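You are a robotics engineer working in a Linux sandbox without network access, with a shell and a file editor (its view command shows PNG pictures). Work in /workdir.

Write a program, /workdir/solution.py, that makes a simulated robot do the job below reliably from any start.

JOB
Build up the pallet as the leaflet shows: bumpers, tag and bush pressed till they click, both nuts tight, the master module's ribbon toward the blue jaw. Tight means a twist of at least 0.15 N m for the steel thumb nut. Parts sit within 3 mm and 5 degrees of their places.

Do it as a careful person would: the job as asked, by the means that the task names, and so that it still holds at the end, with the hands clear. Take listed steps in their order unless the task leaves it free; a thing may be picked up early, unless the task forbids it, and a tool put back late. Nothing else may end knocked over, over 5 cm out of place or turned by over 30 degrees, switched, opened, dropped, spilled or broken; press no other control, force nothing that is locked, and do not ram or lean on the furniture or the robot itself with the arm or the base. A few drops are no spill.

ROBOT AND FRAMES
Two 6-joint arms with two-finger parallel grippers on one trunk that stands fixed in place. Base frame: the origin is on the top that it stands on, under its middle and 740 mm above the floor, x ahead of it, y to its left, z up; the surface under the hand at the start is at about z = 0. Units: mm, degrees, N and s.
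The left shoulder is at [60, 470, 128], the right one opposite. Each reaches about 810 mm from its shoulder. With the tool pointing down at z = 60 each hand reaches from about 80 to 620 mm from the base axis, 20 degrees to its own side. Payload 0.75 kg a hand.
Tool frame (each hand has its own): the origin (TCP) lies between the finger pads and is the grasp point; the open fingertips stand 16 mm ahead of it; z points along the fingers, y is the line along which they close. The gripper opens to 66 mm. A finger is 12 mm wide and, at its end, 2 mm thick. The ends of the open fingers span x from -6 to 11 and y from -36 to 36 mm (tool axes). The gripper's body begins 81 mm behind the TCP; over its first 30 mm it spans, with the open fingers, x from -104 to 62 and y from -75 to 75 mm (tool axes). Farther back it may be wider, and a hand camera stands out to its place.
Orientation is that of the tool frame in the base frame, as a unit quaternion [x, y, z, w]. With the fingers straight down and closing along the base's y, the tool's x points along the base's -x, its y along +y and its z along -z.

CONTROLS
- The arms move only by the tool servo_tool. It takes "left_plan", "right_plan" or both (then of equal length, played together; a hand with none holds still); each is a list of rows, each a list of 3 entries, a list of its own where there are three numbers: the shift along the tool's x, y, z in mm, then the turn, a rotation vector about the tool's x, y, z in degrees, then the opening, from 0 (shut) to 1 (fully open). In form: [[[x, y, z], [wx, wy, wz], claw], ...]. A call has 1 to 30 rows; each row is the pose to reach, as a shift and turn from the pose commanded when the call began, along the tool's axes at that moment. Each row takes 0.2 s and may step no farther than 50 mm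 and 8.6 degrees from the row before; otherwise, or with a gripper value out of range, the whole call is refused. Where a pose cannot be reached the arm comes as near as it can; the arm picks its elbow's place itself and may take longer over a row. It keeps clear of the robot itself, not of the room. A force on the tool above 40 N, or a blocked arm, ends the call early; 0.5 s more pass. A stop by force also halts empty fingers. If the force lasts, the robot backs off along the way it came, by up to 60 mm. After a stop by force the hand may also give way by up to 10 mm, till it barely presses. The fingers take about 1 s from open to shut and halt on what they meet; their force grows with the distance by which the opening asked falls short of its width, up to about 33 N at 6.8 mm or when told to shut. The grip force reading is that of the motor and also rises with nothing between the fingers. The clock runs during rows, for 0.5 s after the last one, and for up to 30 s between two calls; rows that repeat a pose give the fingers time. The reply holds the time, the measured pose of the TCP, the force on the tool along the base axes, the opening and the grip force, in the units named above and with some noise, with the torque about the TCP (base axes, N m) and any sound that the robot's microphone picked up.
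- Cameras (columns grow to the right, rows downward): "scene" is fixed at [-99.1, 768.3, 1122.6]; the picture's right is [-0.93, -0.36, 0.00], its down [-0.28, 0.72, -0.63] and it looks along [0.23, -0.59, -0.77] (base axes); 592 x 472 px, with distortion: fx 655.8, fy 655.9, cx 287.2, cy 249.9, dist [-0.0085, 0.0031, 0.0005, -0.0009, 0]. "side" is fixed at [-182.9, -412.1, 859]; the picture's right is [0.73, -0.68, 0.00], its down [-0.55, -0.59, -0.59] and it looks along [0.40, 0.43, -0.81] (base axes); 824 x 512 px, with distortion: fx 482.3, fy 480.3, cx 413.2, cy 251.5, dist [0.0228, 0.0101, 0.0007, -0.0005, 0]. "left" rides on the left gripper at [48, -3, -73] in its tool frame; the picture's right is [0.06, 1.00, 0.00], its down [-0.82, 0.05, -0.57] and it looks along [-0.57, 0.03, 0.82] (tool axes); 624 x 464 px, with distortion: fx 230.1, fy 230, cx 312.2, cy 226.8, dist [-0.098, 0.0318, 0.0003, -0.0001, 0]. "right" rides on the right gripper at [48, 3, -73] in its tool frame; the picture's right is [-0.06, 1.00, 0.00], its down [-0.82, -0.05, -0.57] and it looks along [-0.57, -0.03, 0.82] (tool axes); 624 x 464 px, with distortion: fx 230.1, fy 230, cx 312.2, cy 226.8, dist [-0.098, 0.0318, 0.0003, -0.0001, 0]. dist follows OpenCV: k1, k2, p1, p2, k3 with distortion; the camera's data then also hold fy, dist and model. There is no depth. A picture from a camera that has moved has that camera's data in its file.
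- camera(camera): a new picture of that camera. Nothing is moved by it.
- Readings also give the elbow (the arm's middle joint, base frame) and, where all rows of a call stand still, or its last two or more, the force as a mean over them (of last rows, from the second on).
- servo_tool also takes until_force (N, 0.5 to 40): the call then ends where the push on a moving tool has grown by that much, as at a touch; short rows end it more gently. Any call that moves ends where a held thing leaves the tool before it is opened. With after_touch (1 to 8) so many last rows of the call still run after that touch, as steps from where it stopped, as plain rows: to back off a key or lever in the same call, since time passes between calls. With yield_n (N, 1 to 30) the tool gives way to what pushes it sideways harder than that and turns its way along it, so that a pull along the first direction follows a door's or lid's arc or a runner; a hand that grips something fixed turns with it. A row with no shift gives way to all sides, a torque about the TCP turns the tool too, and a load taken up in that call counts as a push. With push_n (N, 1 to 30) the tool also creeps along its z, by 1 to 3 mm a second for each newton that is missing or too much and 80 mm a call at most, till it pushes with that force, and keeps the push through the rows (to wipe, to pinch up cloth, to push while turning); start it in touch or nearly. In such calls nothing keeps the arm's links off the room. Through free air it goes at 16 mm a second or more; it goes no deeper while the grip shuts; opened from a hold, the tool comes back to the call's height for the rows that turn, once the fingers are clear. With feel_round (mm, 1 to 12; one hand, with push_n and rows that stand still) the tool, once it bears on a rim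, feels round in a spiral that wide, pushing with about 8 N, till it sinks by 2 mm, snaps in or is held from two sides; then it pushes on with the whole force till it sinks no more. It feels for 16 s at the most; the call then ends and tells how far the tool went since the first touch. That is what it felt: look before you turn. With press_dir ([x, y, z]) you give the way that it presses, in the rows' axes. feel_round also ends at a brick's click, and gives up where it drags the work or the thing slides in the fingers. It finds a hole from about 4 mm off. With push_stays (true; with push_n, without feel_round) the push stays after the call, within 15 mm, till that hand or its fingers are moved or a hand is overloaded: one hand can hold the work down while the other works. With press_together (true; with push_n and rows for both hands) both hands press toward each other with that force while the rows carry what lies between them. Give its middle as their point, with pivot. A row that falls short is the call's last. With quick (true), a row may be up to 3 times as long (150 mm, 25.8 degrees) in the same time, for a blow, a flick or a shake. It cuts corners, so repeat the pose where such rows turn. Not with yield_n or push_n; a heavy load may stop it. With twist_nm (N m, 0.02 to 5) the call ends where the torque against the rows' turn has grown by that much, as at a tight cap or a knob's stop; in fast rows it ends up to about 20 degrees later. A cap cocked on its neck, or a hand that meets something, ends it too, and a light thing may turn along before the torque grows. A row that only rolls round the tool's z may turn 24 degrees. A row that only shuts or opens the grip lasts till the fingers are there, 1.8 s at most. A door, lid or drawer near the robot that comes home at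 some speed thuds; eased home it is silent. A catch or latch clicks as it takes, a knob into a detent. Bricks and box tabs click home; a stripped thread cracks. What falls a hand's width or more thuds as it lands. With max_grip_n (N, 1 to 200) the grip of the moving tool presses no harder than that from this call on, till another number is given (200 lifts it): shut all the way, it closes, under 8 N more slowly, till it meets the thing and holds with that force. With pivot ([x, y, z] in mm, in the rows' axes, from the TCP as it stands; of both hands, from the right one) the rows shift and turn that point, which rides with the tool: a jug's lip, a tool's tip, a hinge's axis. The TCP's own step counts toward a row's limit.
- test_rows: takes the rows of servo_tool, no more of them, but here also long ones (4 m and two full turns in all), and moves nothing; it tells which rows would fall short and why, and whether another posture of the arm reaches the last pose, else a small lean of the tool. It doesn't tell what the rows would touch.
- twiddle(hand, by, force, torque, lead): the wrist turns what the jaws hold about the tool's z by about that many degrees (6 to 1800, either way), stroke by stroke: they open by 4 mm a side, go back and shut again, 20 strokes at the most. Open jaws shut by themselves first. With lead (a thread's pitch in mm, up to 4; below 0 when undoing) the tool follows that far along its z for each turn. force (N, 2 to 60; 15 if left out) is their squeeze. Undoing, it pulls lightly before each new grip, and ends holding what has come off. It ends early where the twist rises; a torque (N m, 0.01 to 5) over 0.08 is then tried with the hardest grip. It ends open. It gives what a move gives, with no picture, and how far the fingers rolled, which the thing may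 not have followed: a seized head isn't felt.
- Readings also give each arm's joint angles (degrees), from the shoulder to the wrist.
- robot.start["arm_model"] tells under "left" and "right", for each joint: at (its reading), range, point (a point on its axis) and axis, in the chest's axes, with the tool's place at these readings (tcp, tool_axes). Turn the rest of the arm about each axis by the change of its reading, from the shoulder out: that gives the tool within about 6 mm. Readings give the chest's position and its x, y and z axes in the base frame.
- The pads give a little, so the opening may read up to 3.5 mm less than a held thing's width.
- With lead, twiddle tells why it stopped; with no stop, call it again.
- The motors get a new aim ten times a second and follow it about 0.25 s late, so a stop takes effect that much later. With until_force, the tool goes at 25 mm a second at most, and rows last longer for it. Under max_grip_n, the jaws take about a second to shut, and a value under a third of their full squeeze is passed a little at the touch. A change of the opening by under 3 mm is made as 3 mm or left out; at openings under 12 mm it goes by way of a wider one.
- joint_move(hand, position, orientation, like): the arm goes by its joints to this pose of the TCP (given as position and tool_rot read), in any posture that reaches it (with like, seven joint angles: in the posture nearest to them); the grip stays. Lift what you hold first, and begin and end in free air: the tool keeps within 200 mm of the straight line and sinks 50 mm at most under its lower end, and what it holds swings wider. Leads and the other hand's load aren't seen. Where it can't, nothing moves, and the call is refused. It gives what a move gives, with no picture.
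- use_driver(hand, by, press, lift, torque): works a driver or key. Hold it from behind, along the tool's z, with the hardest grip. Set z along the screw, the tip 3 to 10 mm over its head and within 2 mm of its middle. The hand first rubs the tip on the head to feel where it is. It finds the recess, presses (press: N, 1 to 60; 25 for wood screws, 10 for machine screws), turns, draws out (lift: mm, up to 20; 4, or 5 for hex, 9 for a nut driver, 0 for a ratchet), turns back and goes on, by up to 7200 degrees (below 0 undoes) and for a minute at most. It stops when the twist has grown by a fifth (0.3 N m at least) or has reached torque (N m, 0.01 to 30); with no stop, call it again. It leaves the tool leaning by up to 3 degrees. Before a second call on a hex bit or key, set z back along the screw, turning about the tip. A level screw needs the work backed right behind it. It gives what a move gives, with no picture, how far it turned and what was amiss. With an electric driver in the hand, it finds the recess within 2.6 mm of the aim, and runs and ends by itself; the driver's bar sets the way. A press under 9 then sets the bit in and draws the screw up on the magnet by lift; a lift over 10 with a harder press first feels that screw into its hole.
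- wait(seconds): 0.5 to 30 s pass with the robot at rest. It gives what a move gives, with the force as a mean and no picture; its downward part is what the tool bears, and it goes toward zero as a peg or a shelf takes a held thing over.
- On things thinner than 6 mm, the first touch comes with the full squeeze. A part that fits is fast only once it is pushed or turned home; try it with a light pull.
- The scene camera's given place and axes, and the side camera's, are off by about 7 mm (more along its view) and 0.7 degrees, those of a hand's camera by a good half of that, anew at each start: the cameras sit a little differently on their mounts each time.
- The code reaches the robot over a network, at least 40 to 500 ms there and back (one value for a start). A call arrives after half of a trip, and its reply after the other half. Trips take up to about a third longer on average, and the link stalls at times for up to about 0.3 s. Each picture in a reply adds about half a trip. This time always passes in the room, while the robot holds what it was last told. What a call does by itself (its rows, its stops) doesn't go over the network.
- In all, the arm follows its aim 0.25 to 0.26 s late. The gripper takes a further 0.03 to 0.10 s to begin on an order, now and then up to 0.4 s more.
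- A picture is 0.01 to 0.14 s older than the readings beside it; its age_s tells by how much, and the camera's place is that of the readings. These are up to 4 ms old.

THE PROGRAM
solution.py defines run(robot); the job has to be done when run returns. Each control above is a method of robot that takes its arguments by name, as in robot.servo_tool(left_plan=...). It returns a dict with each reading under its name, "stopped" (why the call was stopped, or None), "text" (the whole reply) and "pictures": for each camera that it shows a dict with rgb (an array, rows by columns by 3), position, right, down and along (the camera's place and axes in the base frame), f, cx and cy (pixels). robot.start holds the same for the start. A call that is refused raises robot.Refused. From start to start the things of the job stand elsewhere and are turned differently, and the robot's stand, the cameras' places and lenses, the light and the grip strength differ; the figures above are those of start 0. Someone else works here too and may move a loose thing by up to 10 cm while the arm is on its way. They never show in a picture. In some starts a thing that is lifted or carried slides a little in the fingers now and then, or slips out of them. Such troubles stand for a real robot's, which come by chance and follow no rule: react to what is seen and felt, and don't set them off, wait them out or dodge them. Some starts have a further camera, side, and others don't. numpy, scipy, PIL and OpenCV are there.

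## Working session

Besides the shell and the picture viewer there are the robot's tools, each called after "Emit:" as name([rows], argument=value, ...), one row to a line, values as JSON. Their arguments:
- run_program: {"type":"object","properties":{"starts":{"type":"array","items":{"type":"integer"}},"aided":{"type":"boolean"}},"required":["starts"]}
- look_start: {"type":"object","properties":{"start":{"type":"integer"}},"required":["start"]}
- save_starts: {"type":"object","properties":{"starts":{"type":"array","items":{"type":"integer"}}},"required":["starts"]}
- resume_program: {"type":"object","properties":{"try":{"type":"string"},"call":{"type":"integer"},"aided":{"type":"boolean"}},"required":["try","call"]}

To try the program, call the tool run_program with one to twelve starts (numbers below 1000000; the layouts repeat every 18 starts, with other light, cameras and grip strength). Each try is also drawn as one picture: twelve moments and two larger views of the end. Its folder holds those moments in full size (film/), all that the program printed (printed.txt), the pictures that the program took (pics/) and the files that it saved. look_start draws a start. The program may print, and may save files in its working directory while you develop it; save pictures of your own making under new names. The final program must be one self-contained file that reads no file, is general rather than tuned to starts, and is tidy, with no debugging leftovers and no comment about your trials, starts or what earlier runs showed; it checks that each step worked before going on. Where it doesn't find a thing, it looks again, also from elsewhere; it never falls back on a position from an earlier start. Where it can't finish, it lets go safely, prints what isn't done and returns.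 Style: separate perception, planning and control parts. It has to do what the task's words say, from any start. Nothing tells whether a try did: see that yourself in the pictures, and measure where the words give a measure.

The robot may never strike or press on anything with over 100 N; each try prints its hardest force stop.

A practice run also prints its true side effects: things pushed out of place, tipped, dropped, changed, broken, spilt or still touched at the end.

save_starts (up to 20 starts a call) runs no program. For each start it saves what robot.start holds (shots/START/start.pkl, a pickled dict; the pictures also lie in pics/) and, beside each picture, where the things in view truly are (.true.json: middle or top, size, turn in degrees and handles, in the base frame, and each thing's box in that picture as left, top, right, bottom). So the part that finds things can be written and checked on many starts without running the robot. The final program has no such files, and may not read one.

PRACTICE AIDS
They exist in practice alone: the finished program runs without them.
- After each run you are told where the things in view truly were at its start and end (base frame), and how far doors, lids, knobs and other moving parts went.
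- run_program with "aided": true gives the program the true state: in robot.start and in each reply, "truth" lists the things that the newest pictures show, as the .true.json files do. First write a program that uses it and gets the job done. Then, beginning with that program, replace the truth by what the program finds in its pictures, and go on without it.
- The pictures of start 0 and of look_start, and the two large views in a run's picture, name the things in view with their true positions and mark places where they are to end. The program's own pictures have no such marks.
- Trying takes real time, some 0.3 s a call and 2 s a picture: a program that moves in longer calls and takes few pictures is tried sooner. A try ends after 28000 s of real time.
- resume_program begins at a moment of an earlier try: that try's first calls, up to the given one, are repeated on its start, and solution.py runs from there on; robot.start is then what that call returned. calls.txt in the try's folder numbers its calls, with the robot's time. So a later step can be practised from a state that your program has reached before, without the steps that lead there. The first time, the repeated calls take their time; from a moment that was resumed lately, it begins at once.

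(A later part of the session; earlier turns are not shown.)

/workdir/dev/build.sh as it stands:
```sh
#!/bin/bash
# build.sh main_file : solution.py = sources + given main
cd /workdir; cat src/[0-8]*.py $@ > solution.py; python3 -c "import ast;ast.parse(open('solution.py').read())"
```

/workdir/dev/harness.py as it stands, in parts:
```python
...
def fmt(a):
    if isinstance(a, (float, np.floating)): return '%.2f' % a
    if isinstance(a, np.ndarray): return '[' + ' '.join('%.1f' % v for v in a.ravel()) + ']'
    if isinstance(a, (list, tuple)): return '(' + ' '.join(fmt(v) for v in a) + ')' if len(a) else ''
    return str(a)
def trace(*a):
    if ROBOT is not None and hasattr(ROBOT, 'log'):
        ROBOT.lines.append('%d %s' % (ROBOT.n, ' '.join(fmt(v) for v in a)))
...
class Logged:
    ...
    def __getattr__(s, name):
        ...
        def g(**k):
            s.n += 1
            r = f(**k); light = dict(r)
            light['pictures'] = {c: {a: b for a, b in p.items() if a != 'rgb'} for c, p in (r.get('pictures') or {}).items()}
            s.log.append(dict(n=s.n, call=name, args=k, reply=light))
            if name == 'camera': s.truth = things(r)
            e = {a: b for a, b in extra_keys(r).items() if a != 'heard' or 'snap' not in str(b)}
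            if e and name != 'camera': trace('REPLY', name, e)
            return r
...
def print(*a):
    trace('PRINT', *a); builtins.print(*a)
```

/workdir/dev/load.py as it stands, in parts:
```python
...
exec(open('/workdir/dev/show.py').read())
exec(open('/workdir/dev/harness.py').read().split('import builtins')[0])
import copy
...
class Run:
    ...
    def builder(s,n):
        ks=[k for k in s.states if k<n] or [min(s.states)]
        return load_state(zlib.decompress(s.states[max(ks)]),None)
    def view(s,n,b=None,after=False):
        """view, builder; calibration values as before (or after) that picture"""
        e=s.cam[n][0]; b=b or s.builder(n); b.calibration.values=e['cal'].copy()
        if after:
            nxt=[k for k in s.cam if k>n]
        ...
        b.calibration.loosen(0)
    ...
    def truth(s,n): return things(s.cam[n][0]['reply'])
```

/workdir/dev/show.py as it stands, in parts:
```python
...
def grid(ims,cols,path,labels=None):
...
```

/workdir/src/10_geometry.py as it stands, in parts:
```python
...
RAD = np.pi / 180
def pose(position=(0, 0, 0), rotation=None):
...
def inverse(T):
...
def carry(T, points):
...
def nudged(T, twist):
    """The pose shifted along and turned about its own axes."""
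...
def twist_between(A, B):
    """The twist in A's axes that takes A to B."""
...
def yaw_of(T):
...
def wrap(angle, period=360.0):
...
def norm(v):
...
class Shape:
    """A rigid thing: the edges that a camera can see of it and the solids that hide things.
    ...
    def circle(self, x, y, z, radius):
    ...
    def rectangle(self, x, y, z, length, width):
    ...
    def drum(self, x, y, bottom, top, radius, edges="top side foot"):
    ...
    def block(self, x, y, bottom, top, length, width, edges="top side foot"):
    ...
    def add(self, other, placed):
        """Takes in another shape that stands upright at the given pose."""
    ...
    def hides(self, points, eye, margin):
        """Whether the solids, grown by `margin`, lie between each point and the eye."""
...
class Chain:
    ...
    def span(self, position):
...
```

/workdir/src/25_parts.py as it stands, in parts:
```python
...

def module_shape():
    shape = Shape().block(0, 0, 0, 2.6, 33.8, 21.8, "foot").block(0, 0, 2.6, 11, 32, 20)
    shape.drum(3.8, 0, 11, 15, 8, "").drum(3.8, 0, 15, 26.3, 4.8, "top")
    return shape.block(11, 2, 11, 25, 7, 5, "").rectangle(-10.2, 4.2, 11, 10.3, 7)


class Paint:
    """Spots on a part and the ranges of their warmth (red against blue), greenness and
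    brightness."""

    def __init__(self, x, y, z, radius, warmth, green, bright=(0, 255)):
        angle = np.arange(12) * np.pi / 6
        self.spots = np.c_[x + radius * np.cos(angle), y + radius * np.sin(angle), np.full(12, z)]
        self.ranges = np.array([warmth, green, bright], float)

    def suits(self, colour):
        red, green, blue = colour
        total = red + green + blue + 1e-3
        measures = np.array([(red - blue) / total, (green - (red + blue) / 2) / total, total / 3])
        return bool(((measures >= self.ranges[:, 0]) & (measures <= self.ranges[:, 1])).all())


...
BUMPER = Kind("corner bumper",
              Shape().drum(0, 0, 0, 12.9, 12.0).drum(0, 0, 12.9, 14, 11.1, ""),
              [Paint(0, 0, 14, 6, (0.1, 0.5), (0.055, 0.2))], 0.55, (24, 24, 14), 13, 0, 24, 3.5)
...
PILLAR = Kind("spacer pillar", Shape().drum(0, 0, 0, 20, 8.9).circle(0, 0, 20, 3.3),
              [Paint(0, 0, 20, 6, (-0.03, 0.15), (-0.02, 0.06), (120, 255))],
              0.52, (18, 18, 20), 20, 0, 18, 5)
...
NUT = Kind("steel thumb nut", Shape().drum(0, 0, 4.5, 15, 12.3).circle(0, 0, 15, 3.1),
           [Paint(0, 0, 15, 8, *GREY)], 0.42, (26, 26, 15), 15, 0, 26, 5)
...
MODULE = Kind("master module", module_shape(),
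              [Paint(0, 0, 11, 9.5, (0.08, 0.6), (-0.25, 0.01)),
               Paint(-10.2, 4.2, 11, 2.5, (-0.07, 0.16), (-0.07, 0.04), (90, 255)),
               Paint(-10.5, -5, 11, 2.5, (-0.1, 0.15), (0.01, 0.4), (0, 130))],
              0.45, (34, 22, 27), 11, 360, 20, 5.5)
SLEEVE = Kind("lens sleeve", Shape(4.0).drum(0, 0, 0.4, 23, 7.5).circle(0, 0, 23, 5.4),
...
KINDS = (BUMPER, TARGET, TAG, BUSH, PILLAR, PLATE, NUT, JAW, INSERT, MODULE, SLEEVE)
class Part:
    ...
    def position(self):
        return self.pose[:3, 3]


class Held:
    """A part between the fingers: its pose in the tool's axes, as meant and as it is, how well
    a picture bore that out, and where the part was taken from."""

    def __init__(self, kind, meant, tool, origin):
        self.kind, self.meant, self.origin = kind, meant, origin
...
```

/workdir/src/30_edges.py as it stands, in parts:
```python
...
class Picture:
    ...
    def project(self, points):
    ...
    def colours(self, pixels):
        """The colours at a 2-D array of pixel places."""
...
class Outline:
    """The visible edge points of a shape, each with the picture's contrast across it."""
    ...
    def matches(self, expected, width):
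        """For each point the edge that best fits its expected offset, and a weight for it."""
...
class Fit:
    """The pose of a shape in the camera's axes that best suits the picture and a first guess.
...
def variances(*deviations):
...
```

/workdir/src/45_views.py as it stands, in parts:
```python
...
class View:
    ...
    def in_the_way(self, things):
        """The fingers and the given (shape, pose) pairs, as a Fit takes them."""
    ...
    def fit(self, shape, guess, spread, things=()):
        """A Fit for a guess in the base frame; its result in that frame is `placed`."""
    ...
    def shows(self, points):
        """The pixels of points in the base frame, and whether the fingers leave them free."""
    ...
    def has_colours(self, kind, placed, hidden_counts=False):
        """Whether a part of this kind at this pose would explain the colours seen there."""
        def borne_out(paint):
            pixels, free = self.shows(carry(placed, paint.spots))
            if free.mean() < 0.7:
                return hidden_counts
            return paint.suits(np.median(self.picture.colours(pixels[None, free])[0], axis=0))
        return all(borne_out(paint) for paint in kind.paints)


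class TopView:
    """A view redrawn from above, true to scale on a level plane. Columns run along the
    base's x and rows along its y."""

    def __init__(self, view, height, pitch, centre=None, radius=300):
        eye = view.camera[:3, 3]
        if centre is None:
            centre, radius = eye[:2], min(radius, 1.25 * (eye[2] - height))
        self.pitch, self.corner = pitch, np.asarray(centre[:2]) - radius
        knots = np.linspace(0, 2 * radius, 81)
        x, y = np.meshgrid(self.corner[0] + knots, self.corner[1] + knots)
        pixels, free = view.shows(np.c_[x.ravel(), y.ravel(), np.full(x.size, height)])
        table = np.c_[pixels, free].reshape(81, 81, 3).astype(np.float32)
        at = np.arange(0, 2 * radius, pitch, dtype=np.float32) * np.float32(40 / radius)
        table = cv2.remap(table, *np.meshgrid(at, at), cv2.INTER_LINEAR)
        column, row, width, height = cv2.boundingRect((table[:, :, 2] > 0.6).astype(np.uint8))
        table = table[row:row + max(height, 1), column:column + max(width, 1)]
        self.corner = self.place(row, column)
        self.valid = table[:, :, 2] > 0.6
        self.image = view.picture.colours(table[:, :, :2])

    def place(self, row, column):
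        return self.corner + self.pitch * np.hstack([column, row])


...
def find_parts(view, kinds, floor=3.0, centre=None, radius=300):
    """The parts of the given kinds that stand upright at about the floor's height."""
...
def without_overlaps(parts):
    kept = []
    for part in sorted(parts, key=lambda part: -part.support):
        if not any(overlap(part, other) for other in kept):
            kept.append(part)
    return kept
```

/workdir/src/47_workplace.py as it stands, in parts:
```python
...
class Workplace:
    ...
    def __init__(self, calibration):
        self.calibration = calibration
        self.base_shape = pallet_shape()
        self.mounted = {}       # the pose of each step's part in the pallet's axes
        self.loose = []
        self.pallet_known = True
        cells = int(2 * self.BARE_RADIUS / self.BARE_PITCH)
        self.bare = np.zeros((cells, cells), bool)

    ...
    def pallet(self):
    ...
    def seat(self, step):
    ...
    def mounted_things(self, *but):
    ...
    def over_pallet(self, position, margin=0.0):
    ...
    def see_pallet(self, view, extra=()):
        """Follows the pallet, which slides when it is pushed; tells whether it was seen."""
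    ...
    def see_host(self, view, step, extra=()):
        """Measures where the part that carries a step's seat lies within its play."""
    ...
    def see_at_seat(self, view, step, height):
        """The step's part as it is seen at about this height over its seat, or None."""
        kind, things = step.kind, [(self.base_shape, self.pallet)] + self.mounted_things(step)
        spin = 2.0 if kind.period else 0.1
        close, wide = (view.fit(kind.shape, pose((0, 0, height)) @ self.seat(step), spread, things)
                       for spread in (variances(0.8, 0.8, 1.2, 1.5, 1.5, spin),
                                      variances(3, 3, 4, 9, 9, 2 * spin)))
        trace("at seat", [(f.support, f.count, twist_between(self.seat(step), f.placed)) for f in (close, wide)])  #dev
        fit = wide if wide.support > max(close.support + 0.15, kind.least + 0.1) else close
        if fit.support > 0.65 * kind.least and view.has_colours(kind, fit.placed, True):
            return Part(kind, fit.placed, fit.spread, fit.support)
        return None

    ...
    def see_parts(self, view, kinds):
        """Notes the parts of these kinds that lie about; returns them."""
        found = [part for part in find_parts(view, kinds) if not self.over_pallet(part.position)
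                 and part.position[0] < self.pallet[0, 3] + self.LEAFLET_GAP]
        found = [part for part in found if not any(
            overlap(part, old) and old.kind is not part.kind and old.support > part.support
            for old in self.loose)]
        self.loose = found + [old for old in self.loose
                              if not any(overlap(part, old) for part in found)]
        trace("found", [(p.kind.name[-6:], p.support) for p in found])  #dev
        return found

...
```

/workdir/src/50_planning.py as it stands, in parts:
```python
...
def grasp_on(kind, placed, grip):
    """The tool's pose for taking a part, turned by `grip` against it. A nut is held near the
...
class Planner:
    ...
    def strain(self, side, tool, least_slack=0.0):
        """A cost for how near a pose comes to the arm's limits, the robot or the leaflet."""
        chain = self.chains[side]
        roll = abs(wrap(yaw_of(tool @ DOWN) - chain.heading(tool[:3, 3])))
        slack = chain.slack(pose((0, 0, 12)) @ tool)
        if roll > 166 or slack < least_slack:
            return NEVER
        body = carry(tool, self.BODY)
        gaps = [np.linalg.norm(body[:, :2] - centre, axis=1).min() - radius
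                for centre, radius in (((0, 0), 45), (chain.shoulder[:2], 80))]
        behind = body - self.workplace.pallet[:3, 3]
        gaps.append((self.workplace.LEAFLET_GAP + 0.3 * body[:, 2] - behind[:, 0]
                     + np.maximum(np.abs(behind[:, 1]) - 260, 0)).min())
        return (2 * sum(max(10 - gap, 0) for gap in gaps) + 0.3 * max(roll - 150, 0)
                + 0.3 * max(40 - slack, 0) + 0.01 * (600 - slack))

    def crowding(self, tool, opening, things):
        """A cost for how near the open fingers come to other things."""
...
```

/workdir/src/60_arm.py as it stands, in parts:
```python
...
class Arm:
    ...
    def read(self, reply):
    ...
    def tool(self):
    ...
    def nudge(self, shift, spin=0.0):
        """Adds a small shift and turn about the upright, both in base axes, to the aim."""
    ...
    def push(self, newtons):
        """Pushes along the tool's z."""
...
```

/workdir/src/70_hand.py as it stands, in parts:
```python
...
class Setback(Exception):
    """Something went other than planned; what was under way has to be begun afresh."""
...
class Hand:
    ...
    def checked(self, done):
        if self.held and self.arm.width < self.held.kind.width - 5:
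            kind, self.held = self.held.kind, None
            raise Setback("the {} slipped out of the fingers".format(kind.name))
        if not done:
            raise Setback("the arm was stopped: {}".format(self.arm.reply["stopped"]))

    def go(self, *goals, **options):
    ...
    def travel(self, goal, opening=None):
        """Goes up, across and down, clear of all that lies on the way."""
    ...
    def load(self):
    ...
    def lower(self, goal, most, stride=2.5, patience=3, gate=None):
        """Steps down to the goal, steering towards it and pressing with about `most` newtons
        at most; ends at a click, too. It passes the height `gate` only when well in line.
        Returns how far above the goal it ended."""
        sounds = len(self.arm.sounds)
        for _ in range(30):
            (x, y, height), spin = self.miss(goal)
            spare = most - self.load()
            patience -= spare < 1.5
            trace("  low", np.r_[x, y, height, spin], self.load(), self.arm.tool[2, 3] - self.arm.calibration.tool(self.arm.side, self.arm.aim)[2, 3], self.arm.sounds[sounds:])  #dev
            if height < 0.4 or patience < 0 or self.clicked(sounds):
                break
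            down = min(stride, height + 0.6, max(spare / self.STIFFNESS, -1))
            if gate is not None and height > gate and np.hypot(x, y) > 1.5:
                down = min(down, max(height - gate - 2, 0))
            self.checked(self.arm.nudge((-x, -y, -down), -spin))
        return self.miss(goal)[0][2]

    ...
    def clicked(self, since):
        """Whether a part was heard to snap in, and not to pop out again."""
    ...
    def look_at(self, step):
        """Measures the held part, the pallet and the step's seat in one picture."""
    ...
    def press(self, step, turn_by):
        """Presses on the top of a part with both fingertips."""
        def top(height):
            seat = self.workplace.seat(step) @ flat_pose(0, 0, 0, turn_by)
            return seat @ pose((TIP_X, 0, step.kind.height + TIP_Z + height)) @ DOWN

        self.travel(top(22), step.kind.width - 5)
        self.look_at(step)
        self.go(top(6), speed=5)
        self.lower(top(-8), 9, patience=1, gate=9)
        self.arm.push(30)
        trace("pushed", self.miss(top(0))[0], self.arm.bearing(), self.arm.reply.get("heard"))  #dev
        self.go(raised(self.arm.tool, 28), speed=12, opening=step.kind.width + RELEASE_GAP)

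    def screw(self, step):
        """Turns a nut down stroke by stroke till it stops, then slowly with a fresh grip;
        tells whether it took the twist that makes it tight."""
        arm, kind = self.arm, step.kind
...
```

View /tmp/a.png

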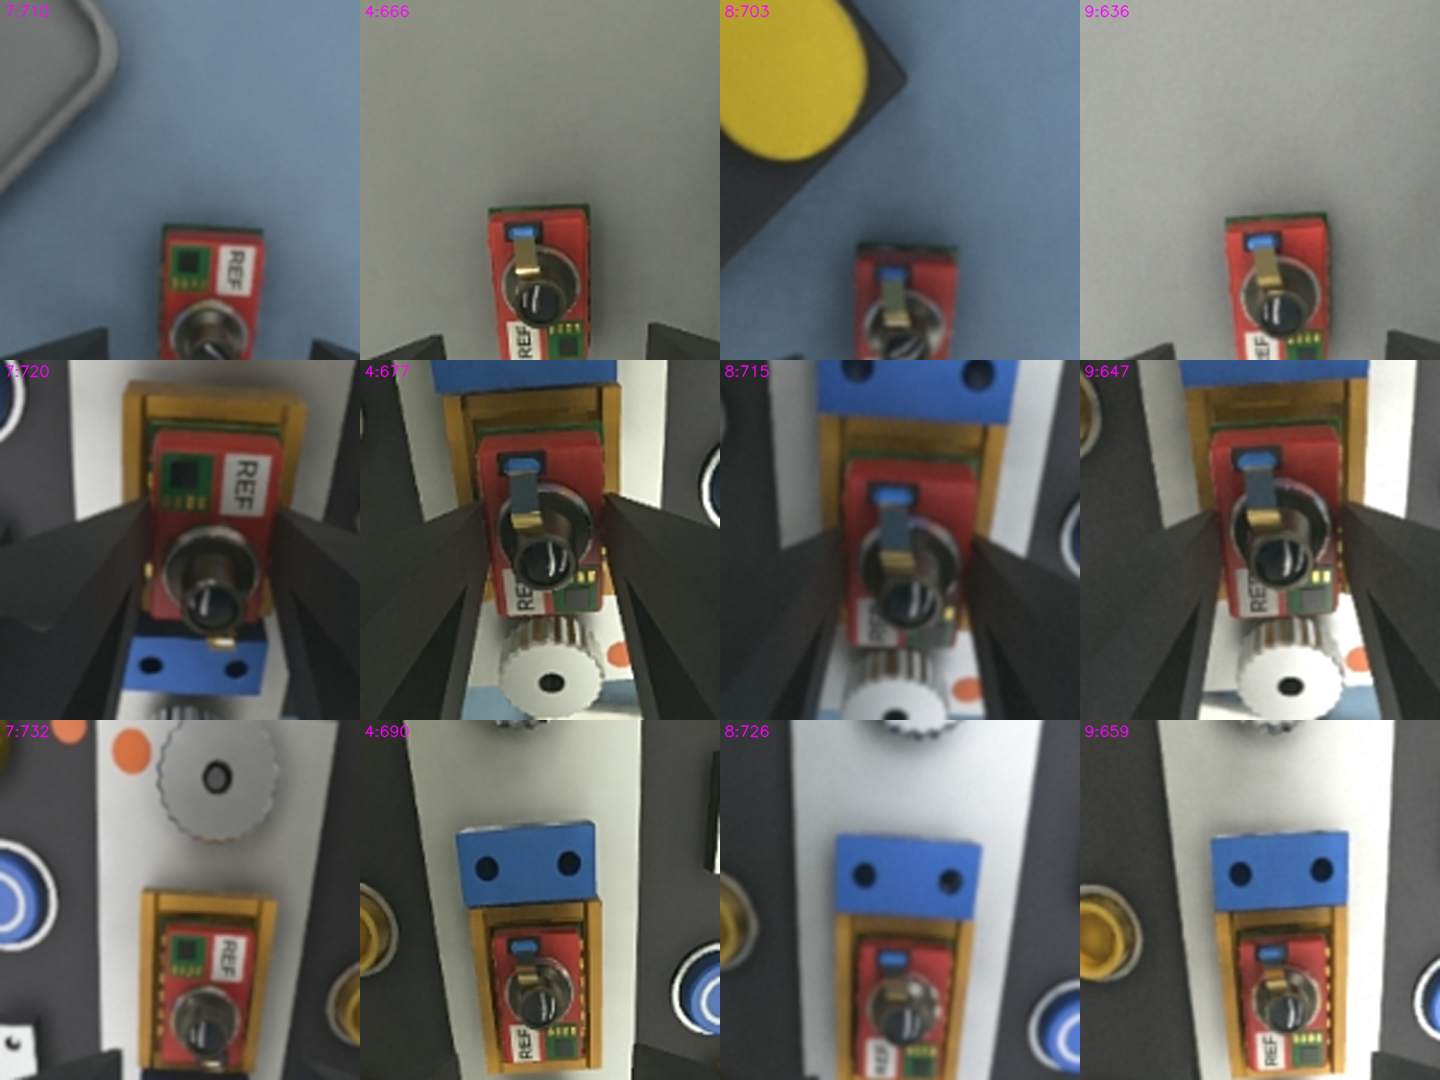

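```bash
cd /workdir; cat > /tmp/m1.py <<'E'
exec(open('/workdir/dev/load.py').read())
import re
data=[]
for d in ('022_start7','022_start4','022_start8','022_start9','022_start10','019_start1','019_start3'):
    R=Run(d)
    for n,l in R.lines:
        pass
    idx=[k for k,(n,l) in enumerate(R.lines) if '=====' in l and 'master module at' in l][0]
    seg=[]
    for n,l in R.lines[idx+1:]:
        if '=====' in l: break
        seg.append((n,l))
    ag=[n for n,l in seg if ' again ' in l]; hd=[(n,l) for n,l in seg if ' held ' in l]; st=[n for n,l in seg if 'at seat' in l]
    for n in ag:
        v,b=R.view(n); p=[p for p in b.workplace.loose if p.kind is MODULE][0]
        G=v.fit(MODULE.shape,p.pose,variances(3,3,1,.3,.3,2)).placed
        data.append((d,n,'pick',v.picture,inverse(v.camera)@G,v.in_the_way([])))
    n,l=hd[0]; v,b=R.view(n); tw=np.array(re.findall(r'\[(.*?)\]',l)[-1].split(),float)
    fs=[v.fit(MODULE.shape,nudged(v.tool@inverse(grasp_on(MODULE,np.eye(4),g)),tw),variances(.3,.3,.3,.3,.3,.3)) for g in (0,180)]
    f=max(fs,key=lambda f:f.support); data.append((d,n,'held',v.picture,f.pose,v.in_the_way([])))
    n=st[0]; v,b=R.view(n,after=True); w=b.workplace; step=b.stages[9][0]; w.see_pallet(v); w.see_host(v,step)
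    data.append((d,n,'seat',v.picture,inverse(v.camera)@w.seat(step),v.in_the_way([(w.base_shape,w.pallet)]+w.mounted_things(step))))
pickle.dump(data,open('/tmp/mod.pkl','wb'))
ims=[];lab=[]
for d,n,k,pic,P,oth in data:
    if k=='held' and d in('022_start7','022_start4','022_start9','019_start1'):
        x,y=np.meshgrid(np.arange(-20,20,.06),np.arange(14,-14,-.06))
        im=pic.colours(pic.project(carry(P,np.c_[x.ravel(),y.ravel(),np.full(x.size,11)])).reshape(*x.shape,2)).clip(0,255)
        im=(255*(im/255)**.7).astype(np.uint8)
        for a in range(-15,16,5):
            for c in range(-10,11,5): cv2.circle(im,(int((a+20)/.06),int((14-c)/.06)),2,(0,255,255),-1)
        ims.append(im); lab.append(d)
grid(ims,2,'/tmp/a.png',lab)
E
python3 /tmp/m1.py
```

```text
(no output)
```

View /tmp/a.png

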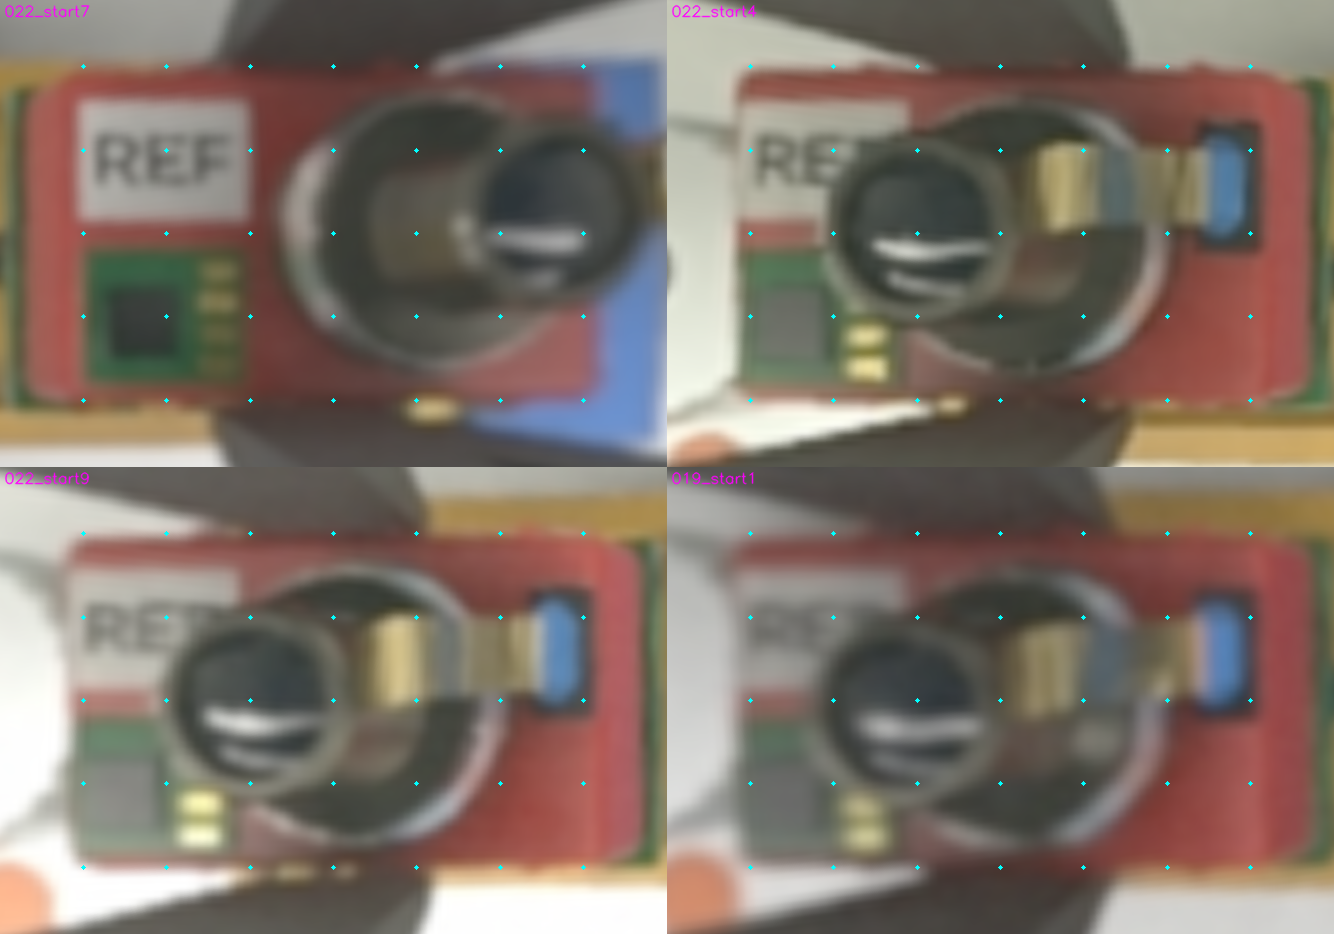

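```bash
cd /workdir; cat > /tmp/m2.py <<'E'
exec(open('/workdir/dev/load.py').read())
data=pickle.load(open('/tmp/mod.pkl','rb'))
P0=dict(bz=2.6,bl=33.8,bw=21.8,z=11,l=31.8,w=19.9,lx=3.8,lz=15,lr=7.9,tz=26.3,tr=4.8,ax=-10.25,ay=4.4,al=10.1,aw=7.2,cx=-10.15,cy=-5.05,cl=9.7,cw=7.9,cz=11.5)
def mk(p):
    s=Shape().block(0,0,0,p['bz'],p['bl'],p['bw'],"foot").block(0,0,p['bz'],p['z'],p['l'],p['w'],"top foot")
    s.drum(p['lx'],0,p['z'],p['lz'],p['lr'],"top").drum(p['lx'],0,p['lz'],p['tz'],p['tr'],"top")
    return s.block(12,2.7,11,24,5,5,"").rectangle(p['ax'],p['ay'],p['z'],p['al'],p['aw']).rectangle(p['cx'],p['cy'],p['cz'],p['cl'],p['cw'])
def refit(s,poses):
    out=[]
    for (d,n,k,pic,P,oth),Q in zip(data,poses):
        out.append(Fit(pic,s,P,variances(1,1,.25 if k=='seat' else 1.5,.3,.3 if k!='held' else 1.5,1.5),oth))
    return out
def score(s,poses): return np.mean([Outline(D[3],s,Q,D[5],3).matches(np.zeros(Outline(D[3],s,Q,D[5],3).count),.7)[1].mean() for D,Q in zip(data,poses)])
p=dict(P0); poses=[D[4] for D in data]
print('old',np.array([f.support for f in refit(MODULE.shape,poses)]))
for it in range(3):
    fs=refit(mk(p),poses); poses=[f.pose for f in fs]; print(np.array([f.support for f in fs]))
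    for k in p:
        ds=np.array([-1,-.4,0,.4,1])*(1 if k.endswith('z') else .5)/(1+it*.5)
        sc=[score(mk(dict(p,**{k:p[k]+e})),poses) for e in ds]; p[k]=round(p[k]+ds[int(np.argmax(sc))],2)
    print(p)
fs=refit(mk(p),poses); print(np.array([f.support for f in fs]))
for D,f in zip(data,fs):
    if D[2]!='pick': print(D[0],D[2],'%.2f'%f.support,fmt(twist_between(D[4],f.pose)))
E
time python3 /tmp/m2.py
```

```text
old [0.64 0.62 0.51 0.49 0.71 0.77 0.63 0.62 0.62 0.58 0.56 0.51 0.68 0.73 0.57 0.61 0.68 0.68 0.52 0.6  0.62 0.64 0.61 0.56 0.59 0.69 0.62 0.48]
[0.61 0.61 0.53 0.48 0.7  0.74 0.62 0.61 0.59 0.61 0.54 0.48 0.68 0.73 0.58 0.6  0.68 0.68 0.52 0.63 0.58 0.62 0.54 0.49 0.58 0.67 0.6  0.56]
{'bz': np.float64(2.2), 'bl': np.float64(33.6), 'bw': np.float64(21.6), 'z': np.float64(11.4), 'l': np.float64(31.8), 'w': np.float64(20.1), 'lx': np.float64(3.8), 'lz': np.float64(15.0), 'lr': np.float64(7.9), 'tz': np.float64(26.3), 'tr': np.float64(4.8), 'ax': np.float64(-10.45), 'ay': np.float64(4.4), 'al': np.float64(10.3), 'aw': np.float64(7.2), 'cx': np.float64(-10.35), 'cy': np.float64(-4.85), 'cl': np.float64(9.7), 'cw': np.float64(7.9), 'cz': np.float64(10.5)}
[0.62 0.61 0.51 0.5  0.75 0.77 0.7  0.59 0.65 0.65 0.62 0.52 0.69 0.77 0.66 0.65 0.68 0.69 0.55 0.62 0.66 0.68 0.65 0.56 0.65 0.73 0.69 0.55]
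{'bz': np.float64(1.93), 'bl': np.float64(33.6), 'bw': np.float64(21.6), 'z': np.float64(11.4), 'l': np.float64(31.67), 'w': np.float64(20.23), 'lx': np.float64(3.8), 'lz': np.float64(15.0), 'lr': np.float64(7.9), 'tz': np.float64(26.3), 'tr': np.float64(4.8), 'ax': np.float64(-10.58), 'ay': np.float64(4.4), 'al': np.float64(10.3), 'aw': np.float64(7.2), 'cx': np.float64(-10.68), 'cy': np.float64(-5.18), 'cl': np.float64(9.37), 'cw': np.float64(7.57), 'cz': np.float64(9.83)}
[0.62 0.61 0.53 0.52 0.75 0.76 0.72 0.56 0.67 0.66 0.63 0.46 0.74 0.78 0.66 0.67 0.66 0.67 0.6  0.63 0.68 0.7  0.65 0.56 0.69 0.75 0.73 0.43]
{'bz': np.float64(1.73), 'bl': np.float64(33.6), 'bw': np.float64(21.6), 'z': np.float64(11.4), 'l': np.float64(31.57), 'w': np.float64(20.33), 'lx': np.float64(3.8), 'lz': np.float64(14.8), 'lr': np.float64(7.9), 'tz': np.float64(26.3), 'tr': np.float64(4.8), 'ax': np.float64(-10.58), 'ay': np.float64(4.4), 'al': np.float64(10.3), 'aw': np.float64(7.2), 'cx': np.float64(-10.93), 'cy': np.float64(-5.43), 'cl': np.float64(9.12), 'cw': np.float64(7.32), 'cz': np.float64(9.33)}
[0.62 0.6  0.54 0.54 0.76 0.74 0.7  0.55 0.68 0.67 0.64 0.48 0.75 0.78 0.64 0.67 0.66 0.67 0.6  0.62 0.69 0.7  0.64 0.55 0.7  0.75 0.73 0.58]
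022_start7 held 0.54 [0.6 0.1 -1.2 -0.1 0.4 0.5]
022_start7 seat 0.54 [0.4 -0.2 0.2 -0.2 0.1 -1.7]
022_start4 held 0.70 [0.0 -0.2 -0.3 -0.2 -0.3 -0.2]
022_start4 seat 0.55 [0.7 -0.4 0.2 0.1 -0.1 0.7]
022_start8 held 0.64 [-0.2 -0.0 -0.5 0.1 -0.4 0.1]
022_start8 seat 0.48 [0.5 -1.2 0.0 -0.2 -0.2 3.5]
022_start9 held 0.64 [-0.0 -0.2 -0.3 -0.2 -0.3 -0.1]
022_start9 seat 0.67 [-0.3 -0.1 0.3 0.0 -0.0 0.2]
022_start10 held 0.60 [0.5 -0.1 -0.8 -0.2 0.4 0.7]
022_start10 seat 0.62 [-0.1 0.4 0.2 -0.3 0.2 0.9]
019_start1 held 0.64 [-0.1 -0.1 -0.4 -0.0 -0.3 0.4]
019_start1 seat 0.55 [0.4 -0.1 0.2 0.2 0.0 0.4]
019_start3 held 0.73 [-0.1 -0.2 -0.5 -0.0 -0.5 0.0]
019_start3 seat 0.58 [-0.1 -0.6 0.1 0.2 0.1 0.4]
real	1m9.580s
user	1m12.966s
sys	0m0.998s
```

```bash
cd /workdir; cat > dev/edit.py <<'E'
def sub(f,a,b,n=1):
    f='/workdir/src/'+f if '/' not in f else f
    s=open(f).read(); assert a in s,(f,a); open(f,'w').write(s.replace(a,b,n))
def between(f,a,b,new):
    f='/workdir/src/'+f
    s=open(f).read(); i=s.index(a); j=s.index(b,i) if b else len(s); open(f,'w').write(s[:i]+new+s[j:])
E
python3 - <<'E'
exec(open('/workdir/dev/edit.py').read())
between('25_parts.py','def module_shape','class Paint','''def module_shape():
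    shape = Shape(7.0).block(0, 0, 0, 1.8, 33.6, 21.6, "foot")
    shape.block(0, 0, 1.8, 11.4, 31.7, 20.2, "top foot").block(12, 2.7, 11, 24, 5, 5, "")
    shape.drum(3.8, 0, 11.4, 14.9, 7.9, "top").drum(3.8, 0, 14.9, 26.3, 4.8, "top")
    return shape.rectangle(-10.5, 4.4, 11.4, 10.3, 7.2).rectangle(-10.3, -5, 11.4, 9.6, 7.8)


''')
sub('25_parts.py','''[Paint(0, 0, 11, 9.5, (0.08, 0.6), (-0.25, 0.01)),
               Paint(-10.2, 4.2, 11, 2.5, (-0.07, 0.16), (-0.07, 0.04), (90, 255)),
               Paint(-10.5, -5, 11, 2.5, (-0.1, 0.15), (0.01, 0.4), (0, 130))],
              0.45, (34, 22, 27), 11, 360, 20, 5.5)''','''[Paint(12.5, -6.5, 11.4, 1.8, (0.08, 0.6), (-0.25, 0.01)),
               Paint(-10.5, 4.4, 11.4, 2.7, (-0.07, 0.16), (-0.07, 0.04), (90, 255)),
               Paint(-10.3, -5, 11.4, 3, (-0.1, 0.15), (0.01, 0.4), (0, 150))],
              0.45, (34, 22, 27), 11.4, 360, 22, 5.5)''')
between('45_views.py','        def borne_out','class TopView','''        def borne_out(paint):
            pixels, free = self.shows(carry(placed, paint.spots))
            if free.mean() < 0.7:
                return hidden_counts
            free &= ~kind.shape.hides(paint.spots + (0, 0, 1.2), eye, 0.0)
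            return free.sum() < 4 or paint.suits(
                np.median(self.picture.colours(pixels[None, free])[0], axis=0))

        eye = (inverse(placed) @ self.camera)[:3, 3]
        return all(borne_out(paint) for paint in kind.paints)


''')
sub('47_workplace.py','''        if fit.support > 0.65 * kind.least and view.has_colours(kind, fit.placed, True):
''','''        if fit.support > 0.65 * kind.least and (view.has_colours(kind, fit.placed, True)
                                                or view.has_colours(kind, guess, True)):
''')
sub('47_workplace.py','''        close, wide = (view.fit(kind.shape, pose((0, 0, height)) @ self.seat(step), spread, things)''','''        guess = pose((0, 0, height)) @ self.seat(step)
        close, wide = (view.fit(kind.shape, guess, spread, things)''')
sub('47_workplace.py','''        self.pallet_known = True
''','''        self.pallet_known = True
        self.refused = []       # sides and tool poses at which an arm fell short
''')
between('50_planning.py','        body = carry(tool, self.BODY)','        return (2 * sum','''        body = carry(tool, self.BODY)
        behind = body - self.workplace.pallet[:3, 3]
        gaps = [np.linalg.norm(body[:, :2], axis=1).min() - 45,
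                chain.span(tool[:3, 3]) - 138 - 50 * np.sin(min(roll, 90) * RAD),
                (self.workplace.LEAFLET_GAP + 0.3 * body[:, 2] - behind[:, 0]
                 + np.maximum(np.abs(behind[:, 1]) - 260, 0)).min()]
        gaps += [-10 for other, there in self.workplace.refused if other == side
                 and norm(there[:2, 3] - tool[:2, 3]) < 25
                 and abs(yaw_of(there @ inverse(tool))) < 20]
''')
sub('70_hand.py','''        if not done:
            raise Setback("the arm was stopped: {}".format(self.arm.reply["stopped"]))
''','''        if not done and self.arm.reply["stopped"]:
            raise Setback("the arm was stopped by a force")
        if not done:
            self.workplace.refused.append((self.arm.side, self.arm.tool))
            raise Setback("the {} arm fell short of its goal".format(self.arm.side))
''')
sub('70_hand.py','''        self.travel(top(22), step.kind.width - 5)
        self.look_at(step)
        self.go(top(6), speed=5)
        self.lower(top(-8), 9, patience=1, gate=9)
        self.arm.push(30)
''','''        self.travel(top(22), step.kind.width - 5)
        self.look_at(step)
        self.go(top(6), speed=5)
        sounds = len(self.arm.sounds)
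        self.lower(top(-8), 6, patience=0, gate=9)
        while self.load() < 27 and not self.clicked(sounds) and self.miss(top(-4))[0][2] > 0:
            self.checked(self.arm.nudge((0, 0, -min(3, (30 - self.load()) / self.STIFFNESS))))
            trace("  press", self.miss(top(0))[0], self.load(), self.arm.reply.get("heard"))  #dev
        if not self.clicked(sounds):
            self.arm.push(30)
''')
sub('dev/harness.py',"if a != 'heard' or 'snap' not in str(b)}","if (a != 'heard' or 'snap' not in str(b)) and not a.startswith(('stops so','stopped in'))}")
E
python3 dev/tr.py 022_start4 140 160 centre,found,again | cut -c1-300
cat > dev/det.py <<'E'
exec(open('/workdir/dev/load.py').read())
import collections
kinds=[k for k in KINDS if len(sys.argv)<3 or any(w in k.name for w in sys.argv[2].split(','))]
S=collections.defaultdict(list); N=collections.Counter()
for p in sorted(glob.glob('/workdir/runs/'+sys.argv[1])):
    R=Run(os.path.basename(p)); seen=set()
    for n,l in R.lines:
        if ' found ' not in l+' ' or n not in R.cam or n>45: continue
        v,b=R.view(n); T=[t for t in R.truth(n) if 'centre' in t]
        for f in find_parts(v,kinds):
            if b.workplace.over_pallet(f.position) or f.position[0]>b.workplace.pallet[0,3]+170: continue
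            c=[t for t in T if t['name']==f.kind.name and norm(t['centre'][:2]-f.position[:2])<16]
            if not c: print('FALSE',R.d,n,f.kind.name,fmt(f.position),'%.2f'%f.support); continue
            if f.kind.period and abs(wrap(yaw_of(f.pose)-c[0]['yaw'],f.kind.period))>6: print('YAW',R.d,n,f.kind.name,yaw_of(f.pose),c[0]['yaw'],'%.2f'%f.support)
            S[f.kind.name].append(f.support); seen.add((f.kind.name,tuple(c[0]['centre'])))
    want={k.name:{BUMPER:4,PILLAR:2,NUT:2}.get(k,1) for k in kinds}
    miss={k:w-sum(s[0]==k for s in seen) for k,w in want.items()}
    if any(miss.values()): print('MISS',R.d,{k:m for k,m in miss.items() if m})
for k,s in S.items(): print(k,len(s),np.percentile(s,[0,10,50,100]))
E
time python3 dev/det.py '022*'
```

```text
140 low .4 -.7 6.7 -.2 L14 | .4 -.7 6.6 .3 L14 | .4 -.8 6.5 .3 L14 | .4 -.7 6.4 .2 L16 | .4 -.7 6.4 -.2 L15 | .1 -.8 6.4 -.2 L16 | .1 -.9 6.4 -.2 L16 | .2 -.8 6.5 0 L17 | .2 -.7 6.4 .3 L15 | .2 -.6 6.4 .4 L15 | .1 -.6 6.6 .2 L16 | 0 -.5 5.9 .1 L16(snap)
151 seated bumper [0 -.5 -.1]
155 REPLY servo_tool {'left hand out of reach, approached as far as the arm can': "row 1 (row 1: the arm can't take that pose from this posture; short by 0 mm and 3 degrees)"}
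157 pallet left .86 187 3.42
157 at seat ((.91 97 [.2 -.1 .4 -.4 -.2 0]) (.93 77 [.1 0 .4 -.2 -.1 0]))
157 TRUTH [1.6 -.8] (14.00 28.00) 0 -103.00
157 ===== right corner bumper at (66, -66) [209.7 -436.5 2.1] 26.93
FALSE 022_start7 33 lens sleeve [297.0 -291.4 3.4] 0.63
MISS 022_start7 {'switch target': 1}
steel thumb nut 32 [0.57 0.6  0.73 0.95]
spacer pillar 33 [0.63 0.69 0.81 0.95]
lens sleeve 13 [0.61 0.65 0.71 0.76]
nest plate 17 [0.55 0.64 0.79 0.89]
corner bumper 45 [0.6  0.7  0.81 0.96]
data tag 6 [0.64 0.71 0.81 0.89]
switch target 8 [0.82 0.87 0.91 0.96]
nest insert 15 [0.8  0.83 0.88 0.97]
jaw block 18 [0.74 0.77 0.83 0.94]
master module 15 [0.52 0.59 0.63 0.68]
sleeve bush 6 [0.81 0.82 0.86 0.91]
real	3m2.835s
user	3m36.594s
sys	0m0.861s
```

```bash
cd /workdir; python3 - <<'E'
exec(open('/workdir/dev/load.py').read())
R=Run('022_start4'); b=R.builder(130); print(b.hands['left'].arm.chain.limits)
for e in R.log:
    if 136<=e['n']<=156 and e['call']=='servo_tool': print(e['n'],e['reply']['left_joint angles'],fmt(np.array(e['args']['left_plan'][-1][0])),fmt(np.array(e['args']['left_plan'][-1][1])),fmt(np.array(e['reply']['left_wrist_force'])),e['reply'].get('heard'))
E
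```

```text
[[-175.  175.]
 [-104.   70.]
 [   2.  178.]
 [-175.  175.]
 [-105.  126.]
 [-175.  175.]]
136 [60.4, 51.2, 0.0, 45.5, 1.4, 81.2, 118.7] [-0.3 0.4 4.0] [0.0 -0.0 0.2] [3.3 -8.2 2.7] None
137 [60.4, 50.9, 0.0, 46.3, 1.4, 80.4, 118.7] [-0.6 0.6 4.0] [0.0 -0.0 0.1] [6.5 -10.3 8.4] None
138 [60.4, 50.7, 0.0, 46.7, 1.4, 80.0, 118.2] [-0.5 0.7 4.0] [0.0 -0.0 0.1] [4.3 -9.2 9.9] None
139 [60.4, 50.0, 0.0, 48.1, 1.4, 78.7, 118.3] [-0.6 0.8 3.7] [0.0 -0.0 -0.4] [3.6 -8.5 11.2] None
140 [60.4, 49.8, 0.0, 48.5, 1.4, 78.3, 118.3] [-0.5 0.9 3.0] [0.0 -0.0 -0.3] [2.8 -6.5 13.2] None
141 [60.4, 49.4, 0.0, 49.3, 1.4, 77.6, 118.9] [-0.5 0.9 1.8] [0.0 -0.0 -0.2] [3.5 -8.8 13.5] None
142 [60.4, 48.8, 0.0, 50.5, 1.4, 76.4, 118.9] [-0.5 0.8 1.8] [-0.0 0.0 0.3] [4.5 -9.6 13.3] None
143 [60.4, 48.7, 0.0, 50.7, 1.4, 76.2, 118.8] [-0.6 0.9 2.0] [-0.0 0.0 0.3] [3.9 -7.2 14.8] None
144 [60.4, 48.6, 0.0, 50.8, 1.5, 76.1, 118.3] [-0.5 0.8 1.1] [-0.0 0.0 0.2] [3.3 -6.8 14.2] None
145 [60.4, 48.4, 0.0, 51.3, 1.5, 75.7, 118.3] [-0.5 0.9 1.3] [0.0 -0.0 -0.2] [5.7 -10.4 15.9] None
146 [60.4, 47.8, 0.0, 52.3, 1.5, 74.6, 118.4] [-0.7 0.6 0.9] [0.0 -0.0 -0.3] [6.0 -11.7 15.8] None
147 [60.3, 47.5, 0.0, 52.9, 1.6, 74.1, 118.5] [-0.8 0.7 1.0] [0.0 -0.0 -0.2] [6.9 -12.9 16.8] None
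148 [60.3, 47.5, 0.0, 53.0, 1.6, 74.0, 118.8] [-0.7 0.6 0.7] [0.0 -0.0 -0.1] [1.8 -4.2 13.8] None
149 [60.3, 47.4, 0.0, 53.1, 1.6, 73.9, 118.9] [-0.6 0.6 1.2] [-0.0 0.0 0.2] [8.4 -14.4 15.4] None
150 [60.3, 47.1, 0.0, 53.8, 1.6, 73.3, 118.7] [-0.6 0.6 1.5] [-0.0 0.0 0.4] [7.7 -15.1 16.2] None
151 [60.4, 46.8, 0.0, 54.6, 1.6, 72.5, 118.6] [-0.6 0.5 1.2] [-0.0 0.0 0.2] [7.6 -15.7 16.9] snap
152 [60.4, 46.7, 0.0, 54.6, 1.6, 72.4, 118.6] [0.4 -0.4 -5.9] [-0.0 0.0 0.0] [4.4 -8.9 9.2] None
153 [60.3, 46.7, 0.0, 54.6, 1.6, 72.6, 118.6] [0.2 -0.2 -3.1] [-0.0 0.0 0.0] [3.9 -10.6 7.8] None
154 [60.3, 46.7, 0.0, 54.6, 1.5, 73.3, 118.6] [0.1 -0.1 -2.3] [-0.0 0.0 0.0] [2.2 -4.4 4.5] None
155 [60.3, 46.7, 0.0, 54.5, 1.4, 73.4, 118.6] [0.0 0.0 0.0] [0.0 0.0 0.0] [-2.8 4.3 -0.4] None
156 [60.1, 43.7, 0.0, 56.7, 1.4, 74.3, 118.5] [4.7 -5.7 -49.6] [1.5 0.9 0.2] [-1.0 2.4 -4.4] None
```

```bash
cd /workdir; python3 - <<'E'
exec(open('/workdir/dev/edit.py').read())
sub('70_hand.py','''        sounds = len(self.arm.sounds)
        for _ in range(30):
''','''        sounds, wound = len(self.arm.sounds), np.zeros(3)
        for _ in range(30):
''')
sub('70_hand.py','''            self.checked(self.arm.nudge((-x, -y, -down), -spin))
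''','''            steer = np.array([-x, -y, -spin])
            if self.load() > 3.5:       # in touch, steering only winds up the arm's springs
                steer = np.clip(wound + steer, -2.5, 2.5) - wound
                wound += steer
            self.checked(self.arm.nudge((*steer[:2], -down), steer[2]))
''')
sub('25_parts.py','''        return self.pose[:3, 3]

''','''        return self.pose[:3, 3]

    @property
    def merit(self):
        """Decides between sightings in one place; a large part explains more."""
        return self.support * self.kind.radius ** 0.3

''')
sub('45_views.py','key=lambda part: -part.support','key=lambda part: -part.merit')
sub('47_workplace.py','old.support > part.support','old.merit > part.merit')
E
dev/build.sh dev/harness.py
```

```text
(no output)
```

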